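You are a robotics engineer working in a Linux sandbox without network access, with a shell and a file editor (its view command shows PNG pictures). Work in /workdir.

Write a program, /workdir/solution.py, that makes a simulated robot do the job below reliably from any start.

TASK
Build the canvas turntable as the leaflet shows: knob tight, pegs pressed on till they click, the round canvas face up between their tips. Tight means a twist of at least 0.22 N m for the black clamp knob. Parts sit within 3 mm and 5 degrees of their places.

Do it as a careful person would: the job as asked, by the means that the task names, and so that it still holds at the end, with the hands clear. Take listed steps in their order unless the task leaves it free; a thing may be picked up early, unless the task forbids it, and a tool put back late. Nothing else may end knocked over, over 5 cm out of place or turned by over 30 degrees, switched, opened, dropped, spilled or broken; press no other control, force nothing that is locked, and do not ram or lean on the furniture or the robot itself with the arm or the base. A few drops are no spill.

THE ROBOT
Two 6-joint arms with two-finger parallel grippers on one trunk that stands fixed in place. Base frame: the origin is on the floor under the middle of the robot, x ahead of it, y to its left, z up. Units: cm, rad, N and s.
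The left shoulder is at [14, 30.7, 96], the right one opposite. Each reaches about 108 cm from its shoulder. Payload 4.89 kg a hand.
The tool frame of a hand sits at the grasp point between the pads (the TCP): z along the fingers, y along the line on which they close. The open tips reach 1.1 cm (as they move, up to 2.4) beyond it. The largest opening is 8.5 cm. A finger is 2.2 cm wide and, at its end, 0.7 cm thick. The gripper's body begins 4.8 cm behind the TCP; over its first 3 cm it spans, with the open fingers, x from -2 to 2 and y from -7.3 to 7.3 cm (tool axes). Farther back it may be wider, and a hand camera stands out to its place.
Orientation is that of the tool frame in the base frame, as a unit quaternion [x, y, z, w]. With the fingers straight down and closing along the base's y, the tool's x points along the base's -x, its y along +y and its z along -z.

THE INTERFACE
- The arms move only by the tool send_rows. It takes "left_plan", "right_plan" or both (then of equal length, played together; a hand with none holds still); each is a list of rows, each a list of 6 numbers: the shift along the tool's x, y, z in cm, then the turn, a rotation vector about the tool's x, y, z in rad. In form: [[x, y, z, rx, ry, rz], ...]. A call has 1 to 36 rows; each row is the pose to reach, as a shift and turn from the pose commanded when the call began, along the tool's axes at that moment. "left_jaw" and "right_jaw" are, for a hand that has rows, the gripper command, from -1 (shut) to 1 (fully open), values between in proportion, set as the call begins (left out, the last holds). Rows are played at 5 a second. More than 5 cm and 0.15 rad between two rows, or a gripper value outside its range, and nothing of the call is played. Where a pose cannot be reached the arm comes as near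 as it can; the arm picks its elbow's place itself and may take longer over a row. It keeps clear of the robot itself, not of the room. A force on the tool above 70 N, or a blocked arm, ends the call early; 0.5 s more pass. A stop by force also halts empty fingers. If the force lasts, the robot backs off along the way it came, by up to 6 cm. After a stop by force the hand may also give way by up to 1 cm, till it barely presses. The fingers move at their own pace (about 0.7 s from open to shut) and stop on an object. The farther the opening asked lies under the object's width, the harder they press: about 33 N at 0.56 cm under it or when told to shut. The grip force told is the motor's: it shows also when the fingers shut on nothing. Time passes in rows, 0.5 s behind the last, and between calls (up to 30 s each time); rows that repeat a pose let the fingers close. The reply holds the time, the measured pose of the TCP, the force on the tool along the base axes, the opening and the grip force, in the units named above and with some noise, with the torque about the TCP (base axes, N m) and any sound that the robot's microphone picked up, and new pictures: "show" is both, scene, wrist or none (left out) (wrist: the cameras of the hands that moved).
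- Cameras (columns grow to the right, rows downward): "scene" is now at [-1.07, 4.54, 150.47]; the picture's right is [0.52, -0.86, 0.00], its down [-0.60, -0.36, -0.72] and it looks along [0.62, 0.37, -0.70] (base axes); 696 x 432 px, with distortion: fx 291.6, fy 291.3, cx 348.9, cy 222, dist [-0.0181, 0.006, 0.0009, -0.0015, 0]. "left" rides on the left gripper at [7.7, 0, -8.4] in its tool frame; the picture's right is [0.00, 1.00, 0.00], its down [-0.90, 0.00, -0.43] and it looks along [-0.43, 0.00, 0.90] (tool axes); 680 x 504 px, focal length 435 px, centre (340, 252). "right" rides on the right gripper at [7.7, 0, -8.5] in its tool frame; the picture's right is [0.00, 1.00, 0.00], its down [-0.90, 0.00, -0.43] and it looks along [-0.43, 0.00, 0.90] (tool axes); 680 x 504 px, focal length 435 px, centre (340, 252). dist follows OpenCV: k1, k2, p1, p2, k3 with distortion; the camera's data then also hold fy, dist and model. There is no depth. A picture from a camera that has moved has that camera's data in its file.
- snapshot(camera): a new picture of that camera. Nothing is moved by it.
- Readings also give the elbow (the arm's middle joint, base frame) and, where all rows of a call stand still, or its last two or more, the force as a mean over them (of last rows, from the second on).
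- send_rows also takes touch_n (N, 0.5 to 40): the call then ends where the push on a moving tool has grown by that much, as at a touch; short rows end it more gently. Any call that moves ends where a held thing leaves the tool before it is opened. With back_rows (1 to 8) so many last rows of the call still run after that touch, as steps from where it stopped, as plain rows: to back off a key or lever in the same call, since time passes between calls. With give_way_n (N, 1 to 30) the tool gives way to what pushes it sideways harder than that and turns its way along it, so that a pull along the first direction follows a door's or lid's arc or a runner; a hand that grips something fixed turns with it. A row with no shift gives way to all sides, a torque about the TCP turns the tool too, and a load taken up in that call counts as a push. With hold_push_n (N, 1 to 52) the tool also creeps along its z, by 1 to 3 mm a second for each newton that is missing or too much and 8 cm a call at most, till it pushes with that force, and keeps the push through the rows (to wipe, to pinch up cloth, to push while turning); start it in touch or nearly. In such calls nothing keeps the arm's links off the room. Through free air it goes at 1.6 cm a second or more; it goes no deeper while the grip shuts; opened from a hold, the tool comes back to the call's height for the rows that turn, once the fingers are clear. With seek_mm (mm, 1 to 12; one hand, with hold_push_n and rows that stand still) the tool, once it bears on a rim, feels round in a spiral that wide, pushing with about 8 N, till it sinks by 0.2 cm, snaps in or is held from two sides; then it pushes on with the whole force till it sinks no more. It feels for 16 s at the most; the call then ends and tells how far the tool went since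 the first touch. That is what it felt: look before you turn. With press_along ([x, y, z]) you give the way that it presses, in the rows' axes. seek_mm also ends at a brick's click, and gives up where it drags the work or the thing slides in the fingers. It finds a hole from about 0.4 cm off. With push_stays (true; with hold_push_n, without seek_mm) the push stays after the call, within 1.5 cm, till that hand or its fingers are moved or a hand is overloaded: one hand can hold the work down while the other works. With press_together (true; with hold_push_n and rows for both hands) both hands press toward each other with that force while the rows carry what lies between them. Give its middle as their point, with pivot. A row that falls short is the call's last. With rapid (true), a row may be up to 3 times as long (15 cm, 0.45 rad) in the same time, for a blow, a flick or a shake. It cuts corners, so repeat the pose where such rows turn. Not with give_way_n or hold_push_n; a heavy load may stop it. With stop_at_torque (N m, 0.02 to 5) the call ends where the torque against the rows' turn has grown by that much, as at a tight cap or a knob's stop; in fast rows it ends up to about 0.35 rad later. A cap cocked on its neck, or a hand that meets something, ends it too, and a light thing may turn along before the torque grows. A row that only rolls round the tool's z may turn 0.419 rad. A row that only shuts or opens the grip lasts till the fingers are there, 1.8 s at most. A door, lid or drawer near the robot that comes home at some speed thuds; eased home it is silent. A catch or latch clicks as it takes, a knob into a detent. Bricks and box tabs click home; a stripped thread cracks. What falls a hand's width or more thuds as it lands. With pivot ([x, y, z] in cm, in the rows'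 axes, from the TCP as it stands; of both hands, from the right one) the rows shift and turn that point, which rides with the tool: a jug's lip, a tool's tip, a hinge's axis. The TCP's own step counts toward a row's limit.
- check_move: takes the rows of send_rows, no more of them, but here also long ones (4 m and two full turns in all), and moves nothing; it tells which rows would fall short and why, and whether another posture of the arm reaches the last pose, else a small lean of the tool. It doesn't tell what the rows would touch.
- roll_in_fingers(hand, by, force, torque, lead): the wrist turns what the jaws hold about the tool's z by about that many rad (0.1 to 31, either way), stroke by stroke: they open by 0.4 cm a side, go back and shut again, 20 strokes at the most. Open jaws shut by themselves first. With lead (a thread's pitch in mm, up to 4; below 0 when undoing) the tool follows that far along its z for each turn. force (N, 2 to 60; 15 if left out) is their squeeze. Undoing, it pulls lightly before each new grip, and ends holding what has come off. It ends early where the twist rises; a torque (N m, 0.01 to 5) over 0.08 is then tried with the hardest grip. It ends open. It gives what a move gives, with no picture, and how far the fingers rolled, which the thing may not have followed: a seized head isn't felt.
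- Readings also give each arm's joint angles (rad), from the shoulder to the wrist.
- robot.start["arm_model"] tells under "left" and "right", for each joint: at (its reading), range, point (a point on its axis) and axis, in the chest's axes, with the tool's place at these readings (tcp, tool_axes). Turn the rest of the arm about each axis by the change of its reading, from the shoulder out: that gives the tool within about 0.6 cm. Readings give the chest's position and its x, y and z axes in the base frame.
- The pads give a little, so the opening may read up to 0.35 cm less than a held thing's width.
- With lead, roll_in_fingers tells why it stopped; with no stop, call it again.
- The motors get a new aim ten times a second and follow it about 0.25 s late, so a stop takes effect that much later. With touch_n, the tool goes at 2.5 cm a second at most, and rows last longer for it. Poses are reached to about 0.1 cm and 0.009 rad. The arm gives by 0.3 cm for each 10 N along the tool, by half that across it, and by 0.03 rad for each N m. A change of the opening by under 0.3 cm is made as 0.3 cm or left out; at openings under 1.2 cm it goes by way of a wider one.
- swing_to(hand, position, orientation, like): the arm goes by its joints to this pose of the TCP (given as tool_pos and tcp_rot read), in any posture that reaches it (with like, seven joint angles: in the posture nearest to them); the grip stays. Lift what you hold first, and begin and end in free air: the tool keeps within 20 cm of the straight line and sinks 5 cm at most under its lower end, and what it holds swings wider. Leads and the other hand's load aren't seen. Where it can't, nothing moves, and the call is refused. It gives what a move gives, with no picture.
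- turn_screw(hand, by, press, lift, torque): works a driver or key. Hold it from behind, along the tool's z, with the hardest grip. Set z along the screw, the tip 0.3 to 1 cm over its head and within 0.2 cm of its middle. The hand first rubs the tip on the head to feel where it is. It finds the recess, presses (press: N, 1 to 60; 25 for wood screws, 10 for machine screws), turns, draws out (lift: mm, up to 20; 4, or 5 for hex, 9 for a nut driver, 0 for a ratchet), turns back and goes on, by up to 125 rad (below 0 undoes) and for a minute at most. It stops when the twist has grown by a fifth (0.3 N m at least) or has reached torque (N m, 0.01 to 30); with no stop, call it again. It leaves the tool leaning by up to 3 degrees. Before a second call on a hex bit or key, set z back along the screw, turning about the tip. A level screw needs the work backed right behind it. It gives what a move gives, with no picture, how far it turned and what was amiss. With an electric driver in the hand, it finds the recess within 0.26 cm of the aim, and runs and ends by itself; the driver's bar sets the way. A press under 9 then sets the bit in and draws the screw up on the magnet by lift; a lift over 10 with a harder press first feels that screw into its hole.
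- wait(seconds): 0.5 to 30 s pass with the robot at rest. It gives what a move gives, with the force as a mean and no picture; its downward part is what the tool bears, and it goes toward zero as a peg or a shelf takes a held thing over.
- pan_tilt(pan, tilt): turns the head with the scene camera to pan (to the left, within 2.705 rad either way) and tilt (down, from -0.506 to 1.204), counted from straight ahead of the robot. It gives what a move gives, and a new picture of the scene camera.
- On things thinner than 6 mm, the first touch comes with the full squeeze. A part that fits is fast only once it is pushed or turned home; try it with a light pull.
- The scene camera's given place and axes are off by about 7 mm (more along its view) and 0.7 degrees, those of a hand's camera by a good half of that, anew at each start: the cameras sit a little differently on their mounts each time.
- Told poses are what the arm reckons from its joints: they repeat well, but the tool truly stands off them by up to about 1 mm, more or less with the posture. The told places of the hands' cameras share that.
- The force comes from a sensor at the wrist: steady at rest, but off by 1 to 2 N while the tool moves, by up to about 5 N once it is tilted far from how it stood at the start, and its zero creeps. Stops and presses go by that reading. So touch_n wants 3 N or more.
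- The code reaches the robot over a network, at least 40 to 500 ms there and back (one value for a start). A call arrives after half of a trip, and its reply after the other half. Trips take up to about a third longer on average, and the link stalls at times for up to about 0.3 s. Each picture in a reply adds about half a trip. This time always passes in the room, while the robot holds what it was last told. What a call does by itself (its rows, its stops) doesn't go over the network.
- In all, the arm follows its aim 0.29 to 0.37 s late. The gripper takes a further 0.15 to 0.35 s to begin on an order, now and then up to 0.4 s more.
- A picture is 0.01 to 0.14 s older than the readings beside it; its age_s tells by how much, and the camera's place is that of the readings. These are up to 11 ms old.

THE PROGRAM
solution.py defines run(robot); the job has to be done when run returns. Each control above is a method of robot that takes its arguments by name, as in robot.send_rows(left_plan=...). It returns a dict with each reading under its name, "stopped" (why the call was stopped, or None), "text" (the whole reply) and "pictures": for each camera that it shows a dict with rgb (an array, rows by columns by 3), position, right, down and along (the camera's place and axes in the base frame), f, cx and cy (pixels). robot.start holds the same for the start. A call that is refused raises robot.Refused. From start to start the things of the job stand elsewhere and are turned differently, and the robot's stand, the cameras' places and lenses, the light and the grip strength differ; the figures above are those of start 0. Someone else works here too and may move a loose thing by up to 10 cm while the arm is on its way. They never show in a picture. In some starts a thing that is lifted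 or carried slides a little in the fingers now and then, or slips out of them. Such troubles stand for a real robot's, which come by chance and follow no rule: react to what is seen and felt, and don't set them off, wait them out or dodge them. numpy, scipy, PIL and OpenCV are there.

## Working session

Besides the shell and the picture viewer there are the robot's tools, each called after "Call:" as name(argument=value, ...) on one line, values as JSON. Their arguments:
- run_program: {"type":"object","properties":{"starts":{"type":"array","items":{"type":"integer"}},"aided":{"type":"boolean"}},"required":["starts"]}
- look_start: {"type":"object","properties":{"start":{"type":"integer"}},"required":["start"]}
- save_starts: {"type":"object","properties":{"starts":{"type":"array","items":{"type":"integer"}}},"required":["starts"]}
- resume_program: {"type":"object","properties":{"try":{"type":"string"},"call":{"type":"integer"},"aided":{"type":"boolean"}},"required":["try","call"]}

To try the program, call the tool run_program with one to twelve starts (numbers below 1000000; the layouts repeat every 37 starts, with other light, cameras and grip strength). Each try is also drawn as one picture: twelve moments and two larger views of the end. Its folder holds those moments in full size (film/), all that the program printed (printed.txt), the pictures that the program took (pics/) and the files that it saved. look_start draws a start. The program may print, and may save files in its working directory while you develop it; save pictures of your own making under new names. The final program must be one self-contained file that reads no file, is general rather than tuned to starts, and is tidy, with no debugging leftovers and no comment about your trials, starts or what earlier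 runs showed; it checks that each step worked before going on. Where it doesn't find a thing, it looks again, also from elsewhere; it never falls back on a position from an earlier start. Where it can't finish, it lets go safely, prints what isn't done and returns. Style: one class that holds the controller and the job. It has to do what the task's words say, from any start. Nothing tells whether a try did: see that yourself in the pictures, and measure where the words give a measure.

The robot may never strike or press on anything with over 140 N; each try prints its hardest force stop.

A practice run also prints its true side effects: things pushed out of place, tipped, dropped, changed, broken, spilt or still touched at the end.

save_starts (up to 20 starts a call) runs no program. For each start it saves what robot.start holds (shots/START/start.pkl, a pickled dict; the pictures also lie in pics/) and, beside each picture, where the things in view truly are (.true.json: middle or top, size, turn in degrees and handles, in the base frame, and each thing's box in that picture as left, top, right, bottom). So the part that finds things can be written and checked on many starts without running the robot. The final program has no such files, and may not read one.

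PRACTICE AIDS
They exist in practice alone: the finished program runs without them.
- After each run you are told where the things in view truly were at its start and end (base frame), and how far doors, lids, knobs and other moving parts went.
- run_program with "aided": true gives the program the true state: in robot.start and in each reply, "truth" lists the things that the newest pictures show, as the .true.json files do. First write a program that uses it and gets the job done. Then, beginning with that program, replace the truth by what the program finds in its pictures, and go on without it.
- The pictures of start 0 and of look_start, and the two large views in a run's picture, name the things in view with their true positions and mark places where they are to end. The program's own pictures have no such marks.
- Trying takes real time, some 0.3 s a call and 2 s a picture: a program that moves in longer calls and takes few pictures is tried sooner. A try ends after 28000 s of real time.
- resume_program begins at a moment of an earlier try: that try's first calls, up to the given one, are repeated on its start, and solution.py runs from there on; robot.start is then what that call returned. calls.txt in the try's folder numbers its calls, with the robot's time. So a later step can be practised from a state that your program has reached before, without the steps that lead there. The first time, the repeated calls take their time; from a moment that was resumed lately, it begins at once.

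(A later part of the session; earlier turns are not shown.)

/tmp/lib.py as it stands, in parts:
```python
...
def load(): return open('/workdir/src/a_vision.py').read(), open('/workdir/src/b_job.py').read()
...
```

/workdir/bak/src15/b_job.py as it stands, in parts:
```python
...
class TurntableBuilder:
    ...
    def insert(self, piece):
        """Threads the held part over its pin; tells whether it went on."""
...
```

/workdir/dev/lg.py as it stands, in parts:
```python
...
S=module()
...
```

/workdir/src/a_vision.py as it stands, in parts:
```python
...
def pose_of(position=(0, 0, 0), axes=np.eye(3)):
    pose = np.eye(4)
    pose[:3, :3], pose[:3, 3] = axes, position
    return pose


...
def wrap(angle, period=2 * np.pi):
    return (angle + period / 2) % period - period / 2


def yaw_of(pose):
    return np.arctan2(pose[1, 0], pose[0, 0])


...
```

Call:
run_program(starts=[120,121,122,123,124,125,126,127,128,129,130,131])

```text
start 120: the program ran to its end; ended at 778 s after 334 calls; force stops 0; side effects: none; picture: runs/033_start120/film.png
truly, at the start (base frame, cm): turntable foot middle [59.9, 52.0, 77.2], turned -27.0 degrees; bronze thrust washer middle [41.5, 81.5, 75.9], turned -45.0 degrees; ball bearing middle [72.1, 33.3, 75.4], turned -46.0 degrees; aluminium platter middle [50.9, 73.5, 78.7], turned -25.0 degrees; purple turntable arm middle [31.1, 70.1, 76.6], turned 45.0 degrees; purple turntable arm middle [34.9, 66.2, 76.6], turned -135.0 degrees; purple turntable arm middle [38.7, 62.4, 76.6], turned -135.0 degrees; purple turntable arm middle [42.5, 58.6, 76.6], turned 45.0 degrees; yellow clamp ring middle [77.5, 27.7, 75.5], turned -46.0 degrees; round blank canvas middle [87.7, 35.8, 79.7], turned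 -46.0 degrees; black clamp knob middle [83.5, 21.4, 75.8], turned -46.0 degrees; orange canvas peg middle [67.3, 27.5, 77.2], turned -46.0 degrees; orange canvas peg middle [71.0, 23.6, 77.2], turned -46.0 degrees; orange canvas peg middle [74.7, 19.7, 77.2], turned -46.0 degrees; orange canvas peg middle [78.5, 15.8, 77.2], turned -46.0 degrees; arm board middle [42.8, 70.3, 75.4], turned -45.0 degrees
truly, at the end (base frame, cm): turntable foot middle [59.9, 52.0, 77.2], turned -27.0 degrees; aluminium platter middle [59.9, 52.0, 81.4], turned -31.0 degrees; purple turntable arm middle [55.0, 55.0, 82.1], turned 148.0 degrees; purple turntable arm middle [57.0, 47.2, 82.1], turned -119.0 degrees; round blank canvas middle [59.9, 52.0, 86.6], turned -57.0 degrees; orange canvas peg middle [64.2, 59.1, 84.4], turned 14.0 degrees; orange canvas peg middle [52.8, 56.3, 84.4], turned -74.0 degrees; orange canvas peg middle [55.8, 44.9, 84.4], turned 19.0 degrees; orange canvas peg middle [66.9, 47.8, 84.4], turned -69.0 degrees; turntable leaflet middle [92.1, 67.3, 87.3], turned -34.0 degrees; arm board middle [42.8, 70.3, 75.4], turned -45.0 degrees; canvas board middle [82.3, 30.6, 76.4], turned -46.0 degrees
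truly, parts that move: berry bottle lid turns from 0 (shut) to 150 (open) degrees: 0 at the start, 0 to 0 on the way, 0 at the end; violet bottle lid turns from 0 (shut) to 150 (open) degrees: 0 at the start, 0 to 0 on the way, 0 at the end
The turntable is built.

start 121: the program ran to its end; ended at 934 s after 505 calls; force stops 0; side effects: none; picture: runs/033_start121/film.png
truly, at the start (base frame, cm): turntable foot middle [66.3, 48.2, 77.2], turned -68.0 degrees; bronze thrust washer middle [41.5, 81.5, 75.9], turned -45.0 degrees; ball bearing middle [71.4, 32.0, 75.4], turned -43.0 degrees; aluminium platter middle [50.9, 73.5, 78.7], turned -25.0 degrees; purple turntable arm middle [31.1, 70.1, 76.6], turned 45.0 degrees; purple turntable arm middle [34.9, 66.2, 76.6], turned -135.0 degrees; purple turntable arm middle [38.7, 62.4, 76.6], turned -135.0 degrees; purple turntable arm middle [42.5, 58.6, 76.6], turned 45.0 degrees; yellow clamp ring middle [77.1, 26.6, 75.5], turned -43.0 degrees; round blank canvas middle [86.9, 35.3, 79.7], turned -43.0 degrees; black clamp knob middle [83.4, 20.7, 75.8], turned -43.0 degrees; orange canvas peg middle [66.9, 25.9, 77.2], turned -43.0 degrees; orange canvas peg middle [70.9, 22.2, 77.2], turned -43.0 degrees; orange canvas peg middle [74.8, 18.5, 77.2], turned -43.0 degrees; orange canvas peg middle [78.7, 14.8, 77.2], turned -43.0 degrees; arm board middle [42.8, 70.3, 75.4], turned -45.0 degrees
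truly, at the end (base frame, cm): turntable foot middle [66.3, 48.2, 77.2], turned -67.0 degrees; bronze thrust washer middle [66.3, 48.2, 77.2], turned -136.0 degrees; ball bearing middle [66.3, 48.2, 77.9], turned -27.0 degrees; aluminium platter middle [66.3, 48.2, 81.4], turned -35.0 degrees; purple turntable arm middle [69.6, 52.9, 82.1], turned 56.0 degrees; purple turntable arm middle [61.7, 51.4, 82.1], turned 145.0 degrees; purple turntable arm middle [63.1, 43.5, 82.1], turned -125.0 degrees; purple turntable arm middle [47.9, 55.8, 74.8], turned 50.0 degrees; yellow clamp ring middle [77.1, 26.6, 75.5], turned -43.0 degrees; round blank canvas middle [86.9, 35.3, 79.7], turned -43.0 degrees; black clamp knob middle [83.4, 20.7, 75.8], turned -43.0 degrees; orange canvas peg middle [66.9, 25.9, 77.2], turned -43.0 degrees; orange canvas peg middle [70.9, 22.2, 77.2], turned -43.0 degrees; orange canvas peg middle [74.8, 18.5, 77.2], turned -43.0 degrees; orange canvas peg middle [78.7, 14.8, 77.2], turned -43.0 degrees; arm board middle [42.7, 70.3, 75.4], turned -45.0 degrees
The arm slipped from the fingers.
The arm isn't to be found.
The arm isn't to be found.
The arm isn't to be found.
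The arm isn't to be found.
The arm isn't to be found.
The arm isn't to be found.
Stopped: the arm won't go into its place. Not done: arm, ring, knob, peg, peg, peg, peg, canvas.

start 122: the program ran to its end; ended at 653 s after 335 calls; force stops 0; side effects: none; picture: runs/033_start122/film.png
truly, at the start (base frame, cm): turntable foot middle [59.8, 47.3, 77.2], turned -40.0 degrees; bronze thrust washer middle [42.7, 80.6, 75.9], turned -41.0 degrees; ball bearing middle [73.3, 33.6, 75.4], turned -50.0 degrees; aluminium platter middle [52.6, 73.2, 78.7], turned -21.0 degrees; purple turntable arm middle [33.0, 68.5, 76.6], turned 49.0 degrees; purple turntable arm middle [37.0, 65.0, 76.6], turned -131.0 degrees; purple turntable arm middle [41.0, 61.4, 76.6], turned -131.0 degrees; purple turntable arm middle [45.1, 57.8, 76.6], turned 49.0 degrees; yellow clamp ring middle [78.3, 27.7, 75.5], turned -50.0 degrees; round blank canvas middle [89.0, 35.2, 79.7], turned -50.0 degrees; black clamp knob middle [84.0, 21.1, 75.8], turned -50.0 degrees; orange canvas peg middle [68.2, 28.1, 77.2], turned -50.0 degrees; orange canvas peg middle [71.7, 24.0, 77.2], turned -50.0 degrees; orange canvas peg middle [75.2, 19.9, 77.2], turned -50.0 degrees; orange canvas peg middle [78.7, 15.7, 77.2], turned -50.0 degrees; arm board middle [44.7, 69.6, 75.4], turned -41.0 degrees
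truly, at the end (base frame, cm): turntable foot middle [59.8, 47.3, 77.2], turned -40.0 degrees; aluminium platter middle [59.8, 47.3, 81.4], turned -36.0 degrees; purple turntable arm middle [55.2, 50.6, 82.1], turned 144.0 degrees; purple turntable arm middle [56.5, 42.7, 82.1], turned -124.0 degrees; round blank canvas middle [59.7, 47.1, 86.6], turned -62.0 degrees; orange canvas peg middle [64.6, 54.0, 84.4], turned 18.0 degrees; orange canvas peg middle [53.1, 52.1, 84.4], turned -81.0 degrees; orange canvas peg middle [55.1, 40.5, 84.4], turned 12.0 degrees; orange canvas peg middle [66.5, 42.5, 84.4], turned -77.0 degrees; turntable leaflet middle [86.6, 70.3, 87.3], turned -44.0 degrees; canvas board middle [83.3, 30.3, 76.4], turned -50.0 degrees; arm board middle [44.7, 69.6, 75.4], turned -41.0 degrees
truly, parts that move: teal bottle lid turns from 0 (shut) to 150 (open) degrees: 0 at the start, 0 to 0 on the way, 0 at the end
The arm slipped from the fingers.
The turntable is built.

start 123: the program ran to its end; ended at 659 s after 324 calls; force stops 0; side effects: none; picture: runs/033_start123/film.png
truly, at the start (base frame, cm): turntable foot middle [66.6, 47.8, 77.2], turned -56.0 degrees; bronze thrust washer middle [43.6, 80.6, 75.9], turned -45.0 degrees; ball bearing middle [71.0, 31.2, 75.4], turned -43.0 degrees; aluminium platter middle [53.0, 72.6, 78.7], turned -25.0 degrees; purple turntable arm middle [33.1, 69.2, 76.6], turned 45.0 degrees; purple turntable arm middle [36.9, 65.3, 76.6], turned -135.0 degrees; purple turntable arm middle [40.7, 61.5, 76.6], turned -135.0 degrees; purple turntable arm middle [44.5, 57.7, 76.6], turned 45.0 degrees; yellow clamp ring middle [76.6, 25.9, 75.5], turned -43.0 degrees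; round blank canvas middle [86.4, 34.5, 79.7], turned -43.0 degrees; black clamp knob middle [83.0, 19.9, 75.8], turned -43.0 degrees; orange canvas peg middle [66.5, 25.1, 77.2], turned -43.0 degrees; orange canvas peg middle [70.4, 21.4, 77.2], turned -43.0 degrees; orange canvas peg middle [74.3, 17.7, 77.2], turned -43.0 degrees; orange canvas peg middle [78.3, 14.0, 77.2], turned -43.0 degrees; arm board middle [44.8, 69.4, 75.4], turned -45.0 degrees
truly, at the end (base frame, cm): turntable foot middle [66.6, 47.8, 77.2], turned -56.0 degrees; aluminium platter middle [66.5, 47.8, 81.4], turned -34.0 degrees; purple turntable arm middle [61.9, 51.0, 82.1], turned 145.0 degrees; purple turntable arm middle [63.4, 43.1, 82.1], turned -122.0 degrees; round blank canvas middle [66.4, 47.7, 86.6], turned -61.0 degrees; orange canvas peg middle [71.2, 54.6, 84.4], turned 15.0 degrees; orange canvas peg middle [59.7, 52.5, 84.4], turned -72.0 degrees; orange canvas peg middle [62.0, 40.9, 84.4], turned 20.0 degrees; orange canvas peg middle [73.3, 43.1, 84.4], turned -68.0 degrees; turntable leaflet middle [91.8, 65.6, 87.3], turned -48.0 degrees; canvas board middle [81.3, 29.0, 76.4], turned -43.0 degrees
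truly, parts that move: violet bottle lid turns from 0 (shut) to 150 (open) degrees: 0 at the start, 0 to 0 on the way, 0 at the end; teal bottle lid turns from 0 (shut) to 150 (open) degrees: 0 at the start, 0 to 0 on the way, 0 at the end
The turntable is built.

start 124: the program ran to its end; ended at 820 s after 343 calls; force stops 0; side effects: none; picture: runs/033_start124/film.png
truly, at the start (base frame, cm): turntable foot middle [68.0, 53.7, 77.2], turned -52.0 degrees; ball bearing middle [72.1, 33.5, 75.4], turned -46.0 degrees; aluminium platter middle [50.9, 73.5, 78.7], turned -25.0 degrees; purple turntable arm middle [31.1, 70.1, 76.6], turned 45.0 degrees; purple turntable arm middle [34.9, 66.2, 76.6], turned -135.0 degrees; purple turntable arm middle [38.7, 62.4, 76.6], turned -135.0 degrees; purple turntable arm middle [42.5, 58.6, 76.6], turned 45.0 degrees; yellow clamp ring middle [77.5, 27.9, 75.5], turned -46.0 degrees; round blank canvas middle [87.7, 36.0, 79.7], turned -46.0 degrees; black clamp knob middle [83.5, 21.6, 75.8], turned -46.0 degrees; orange canvas peg middle [67.3, 27.7, 77.2], turned -46.0 degrees; orange canvas peg middle [71.0, 23.8, 77.2], turned -46.0 degrees; orange canvas peg middle [74.8, 19.9, 77.2], turned -46.0 degrees; orange canvas peg middle [78.5, 16.0, 77.2], turned -46.0 degrees; arm board middle [42.8, 70.3, 75.4], turned -45.0 degrees
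truly, at the end (base frame, cm): turntable foot middle [68.1, 53.7, 77.2], turned -52.0 degrees; aluminium platter middle [68.0, 53.7, 81.4], turned -36.0 degrees; purple turntable arm middle [63.4, 57.0, 82.1], turned 145.0 degrees; purple turntable arm middle [64.7, 49.1, 82.1], turned -124.0 degrees; round blank canvas middle [68.0, 53.6, 86.6], turned -63.0 degrees; orange canvas peg middle [72.9, 60.3, 84.4], turned 9.0 degrees; orange canvas peg middle [61.3, 58.5, 84.4], turned -114.0 degrees; orange canvas peg middle [63.2, 47.0, 84.4], turned 15.0 degrees; orange canvas peg middle [74.7, 48.9, 84.4], turned -74.0 degrees; turntable leaflet middle [84.7, 73.6, 87.3], turned -34.0 degrees; canvas board middle [82.3, 30.8, 76.4], turned -46.0 degrees
truly, parts that move: gold bottle lid turns from 0 (shut) to 150 (open) degrees: 0 at the start, 0 to 0 on the way, 0 at the end; berry bottle lid turns from 0 (shut) to 150 (open) degrees: 0 at the start, 0 to 0 on the way, 0 at the end
The turntable is built.

start 125: the program ran to its end; ended at 724 s after 336 calls; force stops 0; side effects: none; picture: runs/033_start125/film.png
truly, at the start (base frame, cm): turntable foot middle [61.7, 45.5, 77.2], turned -40.0 degrees; bronze thrust washer middle [43.5, 80.3, 75.9], turned -47.0 degrees; ball bearing middle [73.5, 34.6, 75.4], turned -49.0 degrees; aluminium platter middle [52.7, 72.0, 78.7], turned -27.0 degrees; purple turntable arm middle [32.7, 69.2, 76.6], turned 43.0 degrees; purple turntable arm middle [36.4, 65.3, 76.6], turned -137.0 degrees; purple turntable arm middle [40.1, 61.3, 76.6], turned -137.0 degrees; purple turntable arm middle [43.8, 57.4, 76.6], turned 43.0 degrees; yellow clamp ring middle [78.6, 28.6, 75.5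], turned -49.0 degrees; round blank canvas middle [89.3, 36.2, 79.7], turned -49.0 degrees; black clamp knob middle [84.3, 22.0, 75.8], turned -49.0 degrees; orange canvas peg middle [68.4, 29.0, 77.2], turned -49.0 degrees; orange canvas peg middle [71.9, 24.9, 77.2], turned -49.0 degrees; orange canvas peg middle [75.4, 20.8, 77.2], turned -49.0 degrees; orange canvas peg middle [79.0, 16.7, 77.2], turned -49.0 degrees; arm board middle [44.5, 69.1, 75.4], turned -47.0 degrees
truly, at the end (base frame, cm): turntable foot middle [61.7, 45.5, 77.2], turned -40.0 degrees; aluminium platter middle [61.7, 45.5, 81.4], turned -38.0 degrees; purple turntable arm middle [57.2, 49.0, 82.1], turned 143.0 degrees; purple turntable arm middle [58.2, 41.0, 82.1], turned -125.0 degrees; round blank canvas middle [61.8, 45.4, 86.6], turned -64.0 degrees; orange canvas peg middle [66.7, 52.0, 84.4], turned 17.0 degrees; orange canvas peg middle [55.2, 50.5, 84.4], turned -84.0 degrees; orange canvas peg middle [56.8, 38.9, 84.4], turned 8.0 degrees; orange canvas peg middle [68.2, 40.4, 84.4], turned -78.0 degrees; canvas board middle [83.6, 31.3, 76.4], turned -49.0 degrees; turntable leaflet middle [89.1, 68.5, 87.3], turned -46.0 degrees
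truly, parts that move: teal bottle lid turns from 0 (shut) to 150 (open) degrees: 0 at the start, 0 to 0 on the way, 0 at the end
The platter slipped from the fingers.
The turntable is built.

start 126: the program ran to its end; ended at 865 s after 454 calls; force stops 0; side effects: none; picture: runs/033_start126/film.png
truly, at the start (base frame, cm): turntable foot middle [59.0, 47.5, 77.2], turned -21.0 degrees; bronze thrust washer middle [42.4, 82.0, 75.9], turned -42.0 degrees; ball bearing middle [72.8, 32.5, 75.4], turned -45.0 degrees; aluminium platter middle [52.1, 74.5, 78.7], turned -22.0 degrees; purple turntable arm middle [32.4, 70.1, 76.6], turned 48.0 degrees; purple turntable arm middle [36.4, 66.5, 76.6], turned -132.0 degrees; purple turntable arm middle [40.4, 62.8, 76.6], turned -132.0 degrees; purple turntable arm middle [44.4, 59.2, 76.6], turned 48.0 degrees; yellow clamp ring middle [78.4, 27.0, 75.5], turned -45.0 degrees; round blank canvas middle [88.4, 35.3, 79.7], turned -45.0 degrees; black clamp knob middle [84.5, 20.8, 75.8], turned -45.0 degrees; orange canvas peg middle [68.2, 26.6, 77.2], turned -45.0 degrees; orange canvas peg middle [72.0, 22.8, 77.2], turned -45.0 degrees; orange canvas peg middle [75.8, 18.9, 77.2], turned -45.0 degrees; orange canvas peg middle [79.6, 15.1, 77.2], turned -45.0 degrees; arm board middle [44.1, 70.9, 75.4], turned -42.0 degrees
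truly, at the end (base frame, cm): turntable foot middle [59.0, 47.5, 77.2], turned -21.0 degrees; aluminium platter middle [59.0, 47.5, 81.4], turned -28.0 degrees; purple turntable arm middle [54.0, 50.2, 82.1], turned 151.0 degrees; purple turntable arm middle [56.4, 42.5, 82.1], turned -116.0 degrees; round blank canvas middle [59.1, 47.4, 86.7], turned -47.0 degrees; orange canvas peg middle [62.9, 54.8, 84.4], turned 18.0 degrees; orange canvas peg middle [51.8, 51.5, 84.4], turned -69.0 degrees; orange canvas peg middle [55.2, 40.2, 84.4], turned 24.0 degrees; orange canvas peg middle [66.4, 43.6, 84.4], turned -63.0 degrees; turntable leaflet middle [82.3, 73.5, 87.3], turned -45.0 degrees; canvas board middle [83.1, 30.0, 76.4], turned -45.0 degrees; arm board middle [44.1, 70.9, 75.4], turned -42.0 degrees
The peg slipped from the fingers.
The turntable is built.

start 127: the program ran to its end; ended at 1205 s after 567 calls; force stops 0; side effects: tt peg0 on the floor; picture: runs/033_start127/film.png
truly, at the start (base frame, cm): turntable foot middle [64.1, 49.0, 77.2], turned -31.0 degrees; bronze thrust washer middle [39.9, 80.8, 75.9], turned -37.0 degrees; ball bearing middle [72.8, 32.3, 75.4], turned -48.0 degrees; aluminium platter middle [50.4, 74.3, 78.7], turned -17.0 degrees; purple turntable arm middle [31.2, 67.9, 76.6], turned 53.0 degrees; purple turntable arm middle [35.6, 64.7, 76.6], turned -127.0 degrees; purple turntable arm middle [39.9, 61.5, 76.6], turned -127.0 degrees; purple turntable arm middle [44.2, 58.3, 76.6], turned 53.0 degrees; yellow clamp ring middle [78.0, 26.5, 75.5], turned -48.0 degrees; round blank canvas middle [88.4, 34.3, 79.7], turned -48.0 degrees; black clamp knob middle [83.8, 20.0, 75.8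], turned -48.0 degrees; orange canvas peg middle [67.8, 26.6, 77.2], turned -48.0 degrees; orange canvas peg middle [71.4, 22.6, 77.2], turned -48.0 degrees; orange canvas peg middle [75.0, 18.6, 77.2], turned -48.0 degrees; orange canvas peg middle [78.6, 14.6, 77.2], turned -48.0 degrees; arm board middle [42.8, 69.9, 75.4], turned -37.0 degrees
truly, at the end (base frame, cm): turntable foot middle [64.1, 49.0, 77.2], turned -31.0 degrees; aluminium platter middle [64.1, 49.0, 81.4], turned -35.0 degrees; purple turntable arm middle [68.8, 45.7, 82.1], turned -36.0 degrees; purple turntable arm middle [59.5, 52.3, 82.1], turned 145.0 degrees; purple turntable arm middle [60.9, 44.4, 82.1], turned -123.0 degrees; purple turntable arm middle [67.3, 53.7, 82.1], turned 55.0 degrees; yellow clamp ring middle [64.1, 49.0, 82.6], turned -51.0 degrees; round blank canvas middle [88.4, 34.3, 79.7], turned -48.0 degrees; black clamp knob middle [64.1, 49.0, 84.1], turned -13.0 degrees; orange canvas peg middle [49.1, 30.0, 1.2], turned 7.0 degrees; orange canvas peg middle [68.8, 55.8, 84.4], turned 12.0 degrees; orange canvas peg middle [57.4, 53.7, 84.4], turned -76.0 degrees; orange canvas peg middle [59.5, 42.2, 84.4], turned 17.0 degrees; turntable leaflet middle [88.5, 70.5, 87.3], turned -55.0 degrees; canvas board middle [82.9, 29.3, 76.4], turned -48.0 degrees; arm board middle [42.8, 70.0, 75.4], turned -37.0 degrees
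truly, parts that move: violet bottle lid turns from 0 (shut) to 150 (open) degrees: 0 at the start, 0 to 0 on the way, 0 at the end; berry bottle lid turns from 0 (shut) to 150 (open) degrees: 0 at the start, 0 to 0 on the way, 0 at the end; teal bottle lid turns from 0 (shut) to 150 (open) degrees: 0 at the start, 0 to 0 on the way, 0 at the end
The platter slipped from the fingers.
The peg slipped from the fingers.
The peg isn't to be found.
The peg isn't to be found.
The peg isn't to be found.
The peg isn't to be found.
The peg isn't to be found.
The peg isn't to be found.
The peg isn't to be found.
The peg isn't to be found.
The peg isn't to be found.
The peg isn't to be found.
The peg isn't to be found.
The peg isn't to be found.
Stopped: the peg won't go into its place. Not done: peg, canvas.

start 128: the program ran to its end; ended at 821 s after 369 calls; force stops 0; side effects: none; picture: runs/033_start128/film.png
truly, at the start (base frame, cm): turntable foot middle [58.7, 47.3, 77.2], turned -82.0 degrees; bronze thrust washer middle [42.5, 81.5, 75.9], turned -45.0 degrees; ball bearing middle [73.2, 33.0, 75.4], turned -48.0 degrees; aluminium platter middle [51.9, 73.5, 78.7], turned -25.0 degrees; purple turntable arm middle [32.1, 70.1, 76.6], turned 45.0 degrees; purple turntable arm middle [35.9, 66.3, 76.6], turned -135.0 degrees; purple turntable arm middle [39.7, 62.5, 76.6], turned -135.0 degrees; purple turntable arm middle [43.5, 58.6, 76.6], turned 45.0 degrees; yellow clamp ring middle [78.4, 27.2, 75.5], turned -48.0 degrees; round blank canvas middle [88.8, 35.1, 79.7], turned -48.0 degrees; black clamp knob middle [84.3, 20.8, 75.8], turned -48.0 degrees; orange canvas peg middle [68.2, 27.3, 77.2], turned -48.0 degrees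; orange canvas peg middle [71.9, 23.3, 77.2], turned -48.0 degrees; orange canvas peg middle [75.5, 19.3, 77.2], turned -48.0 degrees; orange canvas peg middle [79.1, 15.3, 77.2], turned -48.0 degrees; arm board middle [43.8, 70.4, 75.4], turned -45.0 degrees
truly, at the end (base frame, cm): turntable foot middle [58.7, 47.3, 77.2], turned -82.0 degrees; aluminium platter middle [58.7, 47.3, 81.4], turned -32.0 degrees; purple turntable arm middle [53.9, 50.3, 82.1], turned 148.0 degrees; purple turntable arm middle [55.7, 42.5, 82.1], turned -120.0 degrees; round blank canvas middle [58.7, 47.2, 86.6], turned -59.0 degrees; orange canvas peg middle [63.1, 54.3, 84.4], turned 11.0 degrees; orange canvas peg middle [51.7, 51.7, 84.4], turned -75.0 degrees; orange canvas peg middle [54.4, 40.3, 84.4], turned 15.0 degrees; orange canvas peg middle [65.7, 42.9, 84.4], turned -71.0 degrees; turntable leaflet middle [75.3, 79.4, 87.3], turned -46.0 degrees; canvas board middle [83.3, 30.0, 76.4], turned -48.0 degrees; arm board middle [43.8, 70.4, 75.4], turned -45.0 degrees
truly, parts that move: teal bottle lid turns from 0 (shut) to 150 (open) degrees: 0 at the start, 0 to 0 on the way, 0 at the end
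The washer slipped from the fingers.
The arm slipped from the fingers.
The turntable is built.

start 129: the program ran to its end; ended at 675 s after 322 calls; force stops 0; side effects: none; picture: runs/033_start129/film.png
truly, at the start (base frame, cm): turntable foot middle [65.1, 48.5, 77.2], turned -57.0 degrees; bronze thrust washer middle [43.2, 80.3, 75.9], turned -46.0 degrees; ball bearing middle [71.2, 32.5, 75.4], turned -47.0 degrees; aluminium platter middle [52.5, 72.2, 78.7], turned -26.0 degrees; purple turntable arm middle [32.6, 69.0, 76.6], turned 44.0 degrees; purple turntable arm middle [36.4, 65.1, 76.6], turned -136.0 degrees; purple turntable arm middle [40.1, 61.3, 76.6], turned -136.0 degrees; purple turntable arm middle [43.9, 57.4, 76.6], turned 44.0 degrees; yellow clamp ring middle [76.5, 26.8, 75.5], turned -47.0 degrees; round blank canvas middle [86.9, 34.8, 79.7], turned -47.0 degrees; black clamp knob middle [82.5, 20.5, 75.8], turned -47.0 degrees; orange canvas peg middle [66.4, 26.8, 77.2], turned -47.0 degrees; orange canvas peg middle [70.0, 22.8, 77.2], turned -47.0 degrees; orange canvas peg middle [73.7, 18.9, 77.2], turned -47.0 degrees; orange canvas peg middle [77.4, 14.9, 77.2], turned -47.0 degrees; arm board middle [44.3, 69.1, 75.4], turned -46.0 degrees
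truly, at the end (base frame, cm): turntable foot middle [65.1, 48.5, 77.2], turned -57.0 degrees; aluminium platter middle [65.0, 48.5, 81.4], turned -35.0 degrees; purple turntable arm middle [60.4, 51.8, 82.1], turned 145.0 degrees; purple turntable arm middle [61.8, 43.8, 82.1], turned -123.0 degrees; round blank canvas middle [65.1, 48.5, 86.6], turned -62.0 degrees; orange canvas peg middle [69.8, 55.2, 84.4], turned 10.0 degrees; orange canvas peg middle [58.3, 53.3, 84.4], turned -78.0 degrees; orange canvas peg middle [60.4, 41.7, 84.4], turned 15.0 degrees; orange canvas peg middle [71.8, 43.8, 84.4], turned -72.0 degrees; turntable leaflet middle [80.5, 77.7, 87.3], turned -48.0 degrees; canvas board middle [81.4, 29.7, 76.4], turned -47.0 degrees
truly, parts that move: berry bottle lid turns from 0 (shut) to 150 (open) degrees: 0 at the start, 0 to 0 on the way, 0 at the end
The turntable is built.

start 130: the program ran to its end; ended at 746 s after 370 calls; force stops 0; side effects: none; picture: runs/033_start130/film.png
truly, at the start (base frame, cm): turntable foot middle [63.0, 51.3, 77.2], turned -51.0 degrees; bronze thrust washer middle [41.8, 79.5, 75.9], turned -39.0 degrees; ball bearing middle [74.1, 34.1, 75.4], turned -48.0 degrees; aluminium platter middle [52.0, 72.6, 78.7], turned -19.0 degrees; purple turntable arm middle [32.6, 67.0, 76.6], turned 51.0 degrees; purple turntable arm middle [36.8, 63.6, 76.6], turned -129.0 degrees; purple turntable arm middle [41.0, 60.3, 76.6], turned -129.0 degrees; purple turntable arm middle [45.2, 56.9, 76.6], turned 51.0 degrees; yellow clamp ring middle [79.3, 28.3, 75.5], turned -48.0 degrees; round blank canvas middle [89.8, 36.1, 79.7], turned -48.0 degrees; black clamp knob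 middle [85.1, 21.8, 75.8], turned -48.0 degrees; orange canvas peg middle [69.1, 28.5, 77.2], turned -48.0 degrees; orange canvas peg middle [72.7, 24.4, 77.2], turned -48.0 degrees; orange canvas peg middle [76.3, 20.4, 77.2], turned -48.0 degrees; orange canvas peg middle [79.9, 16.4, 77.2], turned -48.0 degrees; arm board middle [44.2, 68.6, 75.4], turned -39.0 degrees
truly, at the end (base frame, cm): turntable foot middle [63.0, 51.3, 77.2], turned -51.0 degrees; aluminium platter middle [63.0, 51.3, 81.4], turned -34.0 degrees; purple turntable arm middle [58.3, 54.5, 82.1], turned 145.0 degrees; purple turntable arm middle [59.8, 46.6, 82.1], turned -122.0 degrees; round blank canvas middle [62.8, 51.2, 86.6], turned -61.0 degrees; orange canvas peg middle [67.7, 58.1, 84.4], turned -25.0 degrees; orange canvas peg middle [56.2, 56.0, 84.4], turned -79.0 degrees; orange canvas peg middle [58.4, 44.4, 84.4], turned 14.0 degrees; orange canvas peg middle [69.8, 46.7, 84.4], turned -73.0 degrees; turntable leaflet middle [80.8, 77.3, 87.3], turned -48.0 degrees; arm board middle [44.2, 68.6, 75.4], turned -39.0 degrees; canvas board middle [84.2, 31.1, 76.4], turned -48.0 degrees
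truly, parts that move: teal bottle lid turns from 0 (shut) to 150 (open) degrees: 0 at the start, 0 to 0 on the way, 0 at the end
The turntable is built.

start 131: the program ran to its end; ended at 634 s after 331 calls; force stops 0; side effects: none; picture: runs/033_start131/film.png
truly, at the start (base frame, cm): turntable foot middle [60.2, 54.5, 77.2], turned -58.0 degrees; bronze thrust washer middle [41.5, 81.5, 75.9], turned -45.0 degrees; ball bearing middle [72.6, 33.5, 75.4], turned -47.0 degrees; aluminium platter middle [50.9, 73.5, 78.7], turned -25.0 degrees; purple turntable arm middle [31.1, 70.1, 76.6], turned 45.0 degrees; purple turntable arm middle [34.9, 66.2, 76.6], turned -135.0 degrees; purple turntable arm middle [38.7, 62.4, 76.6], turned -135.0 degrees; purple turntable arm middle [42.5, 58.6, 76.6], turned 45.0 degrees; yellow clamp ring middle [77.9, 27.8, 75.5], turned -47.0 degrees; round blank canvas middle [88.3, 35.8, 79.7], turned -47.0 degrees; black clamp knob middle [83.8, 21.4, 75.8], turned -47.0 degrees; orange canvas peg middle [67.7, 27.8, 77.2], turned -47.0 degrees; orange canvas peg middle [71.4, 23.8, 77.2], turned -47.0 degrees; orange canvas peg middle [75.0, 19.8, 77.2], turned -47.0 degrees; orange canvas peg middle [78.7, 15.9, 77.2], turned -47.0 degrees; arm board middle [42.8, 70.3, 75.4], turned -45.0 degrees
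truly, at the end (base frame, cm): turntable foot middle [60.2, 54.5, 77.2], turned -58.0 degrees; aluminium platter middle [60.1, 54.5, 81.4], turned -32.0 degrees; purple turntable arm middle [55.3, 57.5, 82.1], turned 149.0 degrees; purple turntable arm middle [57.2, 49.7, 82.1], turned -120.0 degrees; round blank canvas middle [60.2, 54.5, 86.6], turned -59.0 degrees; orange canvas peg middle [64.5, 61.5, 84.4], turned 12.0 degrees; orange canvas peg middle [53.1, 58.8, 84.4], turned -76.0 degrees; orange canvas peg middle [55.9, 47.4, 84.4], turned 17.0 degrees; orange canvas peg middle [67.2, 50.1, 84.4], turned -71.0 degrees; turntable leaflet middle [90.6, 69.0, 87.3], turned -42.0 degrees; arm board middle [42.8, 70.4, 75.4], turned -45.0 degrees
truly, parts that move: berry bottle lid turns from 0 (shut) to 150 (open) degrees: 0 at the start, 0 to 0 on the way, 0 at the end
The turntable is built.
```

```bash
cd /workdir; cat dev/sheet.py; ls runs/033_start121/pics | wc -l; ls runs/033_start121/pics | tr '\n' ' ' | cut -c1-2400; cmp solution.py bak/solution33.py && echo same
```

```text
import sys, cv2, numpy as np
run=sys.argv[1]; ns=sys.argv[2:]
ims=[]
for n in ns:
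    im=cv2.imread(f'/workdir/runs/{run}/pics/{int(n):03d}_left.png'); im=(255*(im/255.)**0.75).astype(np.uint8)
    im=cv2.resize(im,None,fx=0.62,fy=0.62,interpolation=cv2.INTER_AREA); cv2.putText(im,n,(5,20),0,0.7,(0,255,0),2); ims.append(im)
h,w=ims[0].shape[:2]; c=4; r=(len(ims)+c-1)//c; o=np.zeros((r*h,c*w,3),np.uint8)
for k,i in enumerate(ims): o[k//c*h:(k//c+1)*h,k%c*w:(k%c+1)*w]=i
cv2.imwrite('/workdir/v.png',o)
308
000_left.json 000_left.png 000_right.json 000_right.png 000_scene.json 000_scene.png 004_left.json 004_left.png 006_left.json 006_left.png 009_left.json 009_left.png 012_left.json 012_left.png 014_left.json 014_left.png 017_left.json 017_left.png 020_left.json 020_left.png 022_left.json 022_left.png 025_left.json 025_left.png 029_left.json 029_left.png 032_left.json 032_left.png 037_left.json 037_left.png 040_left.json 040_left.png 042_left.json 042_left.png 047_left.json 047_left.png 050_left.json 050_left.png 052_left.json 052_left.png 057_left.json 057_left.png 060_left.json 060_left.png 062_left.json 062_left.png 075_left.json 075_left.png 077_left.json 077_left.png 080_left.json 080_left.png 084_left.json 084_left.png 087_left.json 087_left.png 089_left.json 089_left.png 094_left.json 094_left.png 096_left.json 096_left.png 099_left.json 099_left.png 103_left.json 103_left.png 107_left.json 107_left.png 109_left.json 109_left.png 111_left.json 111_left.png 115_left.json 115_left.png 118_left.json 118_left.png 121_left.json 121_left.png 123_left.json 123_left.png 126_left.json 126_left.png 130_left.json 130_left.png 132_left.json 132_left.png 135_left.json 135_left.png 139_left.json 139_left.png 141_left.json 141_left.png 144_left.json 144_left.png 147_left.json 147_left.png 153_left.json 153_left.png 155_left.json 155_left.png 157_left.json 157_left.png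 162_left.json 162_left.png 164_left.json 164_left.png 166_left.json 166_left.png 171_left.json 171_left.png 173_left.json 173_left.png 175_left.json 175_left.png 180_left.json 180_left.png 182_left.json 182_left.png 184_left.json 184_left.png 189_left.json 189_left.png 191_left.json 191_left.png 193_left.json 193_left.png 197_left.json 197_left.png 202_left.json 202_left.png 204_left.json 204_left.png 207_left.json 207_left.png 210_left.json 210_left.png 212_left.json 212_left.png 214_left.json 214_left.png 217_left.json 217_left.png 220_left.json 220_left.png 222_left.json 222_left.png 224_left.json 224_left.png 227_left.json 227_left.png 230_left.json 230_left.png 235_left.json 235_left.png 237_left.json 237_left.png 240_left.json 240_left.png 243_left.json 243_left.png 248_left.json 248_left.png 250_left.json 250_left.png 253_left.json 253_left.png 262_left.json 262_left.png 266_left.json 266_left.png 270_left.json 270_left.png 275_left.json 275_left.png 279_left.json 279_left.png 283_left.json 283_le
same
```

View /workdir/runs/033_start121/film.png

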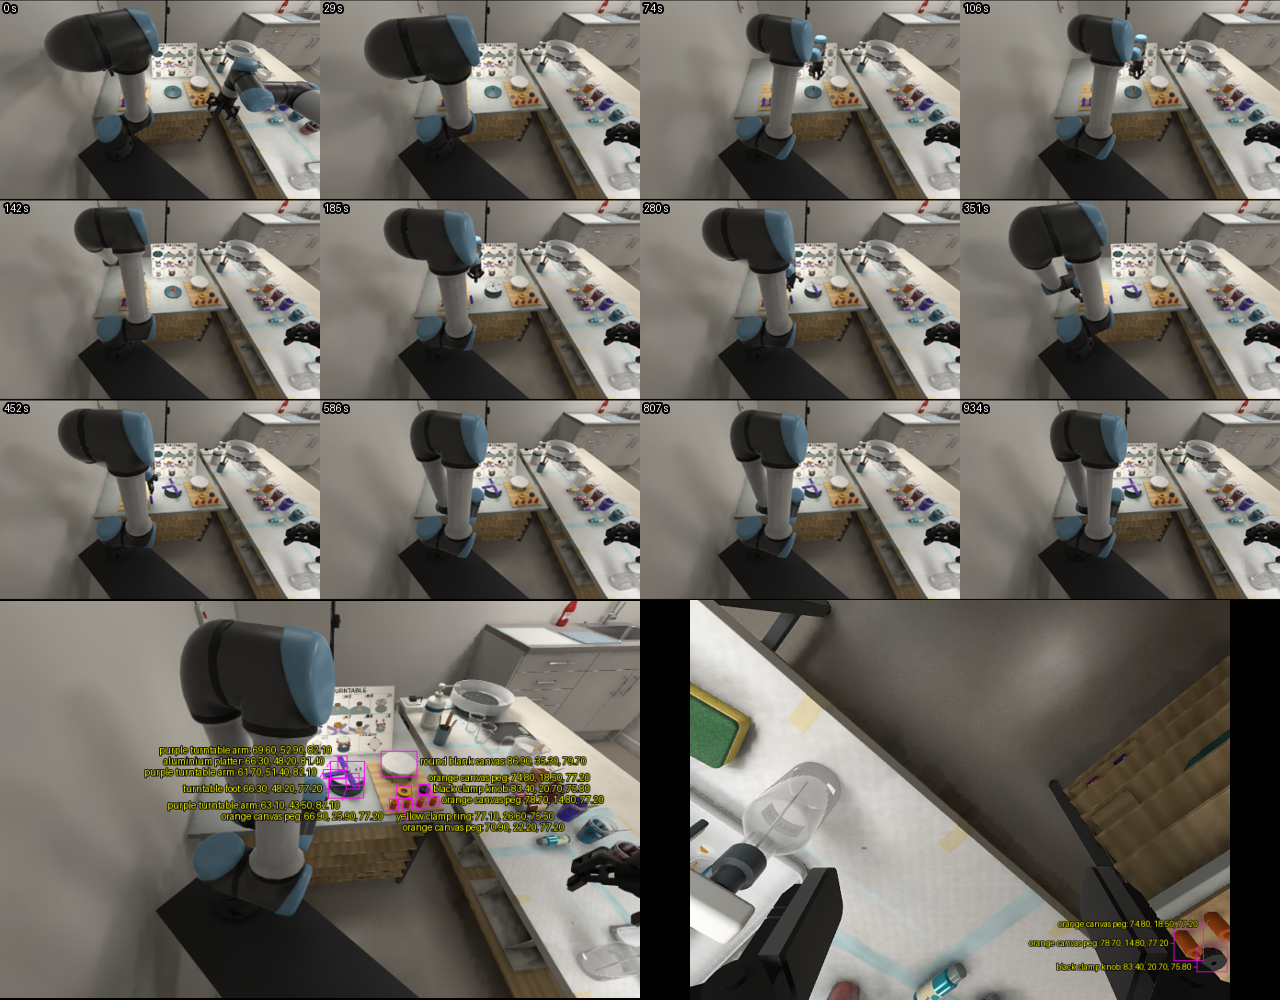

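```bash
cd /workdir && python3 - <<'E'
import json,glob,numpy as np,sys
sys.path.insert(0,'dev')
from lg import S
from scipy.spatial.transform import Rotation
calls={int(l.split()[0]):l.split() for l in open('runs/033_start121/calls.txt') if l[0].isdigit()}
for f in sorted(glob.glob('runs/033_start121/pics/*_left.json')):
    n=int(f.split('/')[-1][:3])
    if 150<n<300:
        d=json.load(open(f)); k=[x for x in d if 'pos' in x][0]
        told=S.pose_of(d[k],Rotation.from_matrix(np.c_[d['right'],d['down'],d['along']]).as_matrix()); t=told@np.linalg.inv(S.pose_of(S.CAMERA_PLACE,S.CAMERA_AXES))
        print(n,calls[n][1],t[:3,3].round(0),'z',t[:3,2].round(1),'h',round(np.degrees(S.wrap(S.yaw_of(t)+np.pi))),end=' | ')
E
python3 dev/sheet.py 033_start121 157 162 166 171 180 189 197 202 207 210 220 230
```

```text
153 366.0 [69. 49. 95.] z [-0. -0. -1.] h 11 | 155 370.7 [37. 68. 88.] z [-0.  0. -1.] h 45 | 157 374.0 [36. 67. 82.] z [ 0.  0. -1.] h 45 | 162 397.6 [35. 67. 82.] z [-0.  0. -1.] h 45 | 164 400.2 [66. 48. 95.] z [-0. -0. -1.] h -34 | 166 403.3 [62. 51. 85.] z [ 0.  0. -1.] h -34 | 171 421.4 [67. 50. 95.] z [ 0. -0. -1.] h 11 | 173 423.9 [32. 71. 88.] z [-0. -0. -1.] h 45 | 175 433.4 [30. 70. 82.] z [-0.  0. -1.] h 45 | 180 452.0 [30. 70. 82.] z [-0. -0. -1.] h 45 | 182 454.4 [69. 53. 95.] z [ 0. -0. -1.] h 56 | 184 463.9 [69. 52. 85.] z [-0.  0. -1.] h 56 | 189 481.7 [70. 51. 95.] z [-0.  0. -1.] h 11 | 191 483.9 [50. 58. 86.] z [-0. -0. -1.] h 36 | 193 493.6 [48. 56. 86.] z [ 0. -0. -1.] h 105 | 197 503.4 [51. 60. 78.] z [-0.5 -0.6 -0.6] h 51 | 202 517.8 [69. 49. 95.] z [-0. -0. -1.] h 10 | 204 530.3 [50. 58. 86.] z [ 0.  0. -1.] h 36 | 207 534.4 [48. 56. 86.] z [-0. -0. -1.] h 105 | 210 540.5 [46. 55. 79.] z [ 0.4  0.5 -0.8] h 50 | 212 543.8 [69. 49. 95.] z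 [-0.  0. -1.] h 10 | 214 554.6 [50. 58. 86.] z [-0. -0. -1.] h 36 | 217 565.6 [47. 56. 86.] z [ 0.  0. -1.] h -33 | 220 569.0 [45. 53. 79.] z [ 0.4  0.5 -0.8] h 50 | 222 571.2 [69. 49. 95.] z [-0.  0. -1.] h 10 | 224 573.6 [49. 57. 86.] z [ 0.  0. -1.] h 36 | 227 576.0 [48. 57. 86.] z [-0. -0. -1.] h 105 | 230 582.2 [46. 54. 79.] z [ 0.4  0.5 -0.8] h 50 | 235 588.2 [69. 49. 95.] z [ 0. -0. -1.] h 10 | 237 592.7 [50. 58. 86.] z [-0. -0. -1.] h 37 | 240 597.5 [48. 57. 86.] z [ 0.  0. -1.] h -32 | 243 599.9 [51. 60. 78.] z [-0.5 -0.6 -0.6] h 50 | 248 608.0 [69. 49. 95.] z [-0.  0. -1.] h 10 | 250 610.3 [50. 58. 86.] z [ 0. -0. -1.] h 36 | 253 614.7 [47. 56. 86.] z [-0.  0. -1.] h -33 | 262 626.3 [42. 49. 83.] z [ 0.4  0.5 -0.8] h 50 | 266 631.6 [42. 49. 83.] z [ 0.4  0.5 -0.8] h 50 | 270 636.7 [42. 49. 83.] z [ 0.4  0.5 -0.8] h 50 | 275 642.4 [42. 49. 83.] z [ 0.4  0.5 -0.8] h 50 | 279 647.8 [42. 49. 83.] z [ 0.4  0.5 -0.8] h 50 | 283 653.2 [42. 49. 83.] z [ 0.4  0.5 -0.8] h 50 | 287 659.0 [42. 49. 83.] z [ 0.4  0.5 -0.8] h 50 | 291 664.5 [42. 49. 83.] z [ 0.4  0.5 -0.8] h 50 | 295 670.4 [42. 49. 83.] z [ 0.4  0.5 -0.8] h 50 | 
```

View /workdir/v.png

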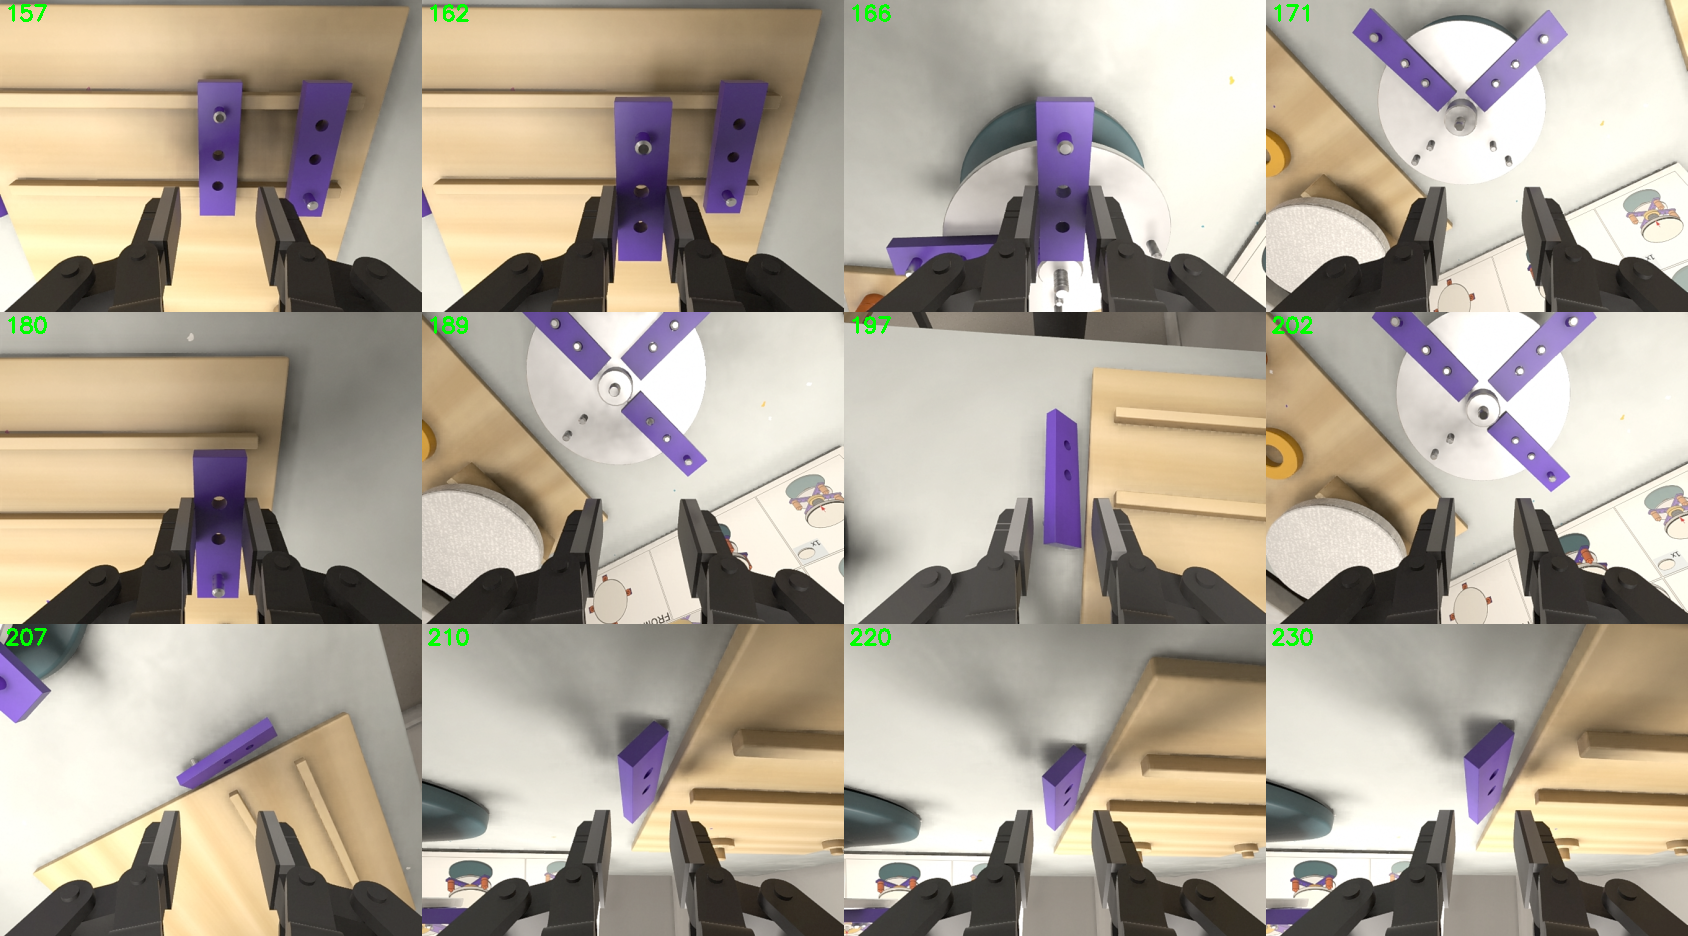

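Call:
save_starts(starts=[121])

```text
shots/121: start.pkl, pics/000_scene.true.json, pics/000_right.true.json, pics/000_left.true.json
```

```bash
cd /workdir && cat runs/033_start121/pics/191_left.json | cut -c1-500; sed -n '253,270p' runs/033_start121/calls.txt | tr '\n' ';'; cat dev/c33.py | head -30
```

```text
{"position": [43.69, 53.55, 94.79], "right": [-0.5908, 0.8068, -0.004], "down": [0.728, 0.5353, 0.4281], "along": [0.3476, 0.2501, -0.9037], "f": 435.4, "cx": 340.0, "cy": 252.0, "age_s": 0.019}
253 614.7 s send_rows;254 615.9 s send_rows;255 616.1 s snapshot;256 618.9 s send_rows;257 620.0 s send_rows;258 621.1 s send_rows;259 621.4 s snapshot;260 624.0 s send_rows;261 625.2 s send_rows;262 626.3 s send_rows;263 626.5 s snapshot;264 629.4 s send_rows;265 630.5 s send_rows;266 631.6 s send_rows;267 631.9 s snapshot;268 634.5 s send_rows;269 635.6 s send_rows;270 636.7 s send_rows;import sys; sys.path.insert(0,'/workdir/dev')
from lg import *
L=logs('028_start100'); ims=[]
sh=S.PARTS['arm'].shape
for n,m in ((212,214),(220,222),(222,220),(214,212)):
    e=L[n]; v=V(e); w=V(L[m]); b=builder(e['state']); b.loose['arm']=[]
    ps=b.askew(v,'arm',[])
    p=S.seen_twice(v,w,'arm',ps[:5]+ps[:1])
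    print(n,p[:3,3],p[2,:3],np.degrees(S.yaw_of(p)))
    ims.append(overlay(e,v,[(sh,p)],(36.9,59.7,76.7),100,2))
    b.loose['arm']=[p]
    g,room=b.grasps('arm',p)[0]; print('   grasp',g[:3,3],g[:3,2],g[:3,1],room,S.hold_for('arm',p,g[:3,:3]).width)
    grip=np.linalg.inv(g)@p; print(grip)
    b.held=S.SimpleNamespace(name='arm',grip=grip,hold=S.hold_for('arm',p,g[:3,:3])); b.tools['left']=g; b.loose['arm']=[]
    b.travel=lambda goal,**k: print('   travel',goal[:3,3],goal[:3,2],goal[:3,1],'arm',(goal@grip)[:3,3],(goal@grip)[2,:3])
    b.move=lambda *a,**k: None; b.release=lambda: None
    b.set_down()
save(ims,cols=4)
```

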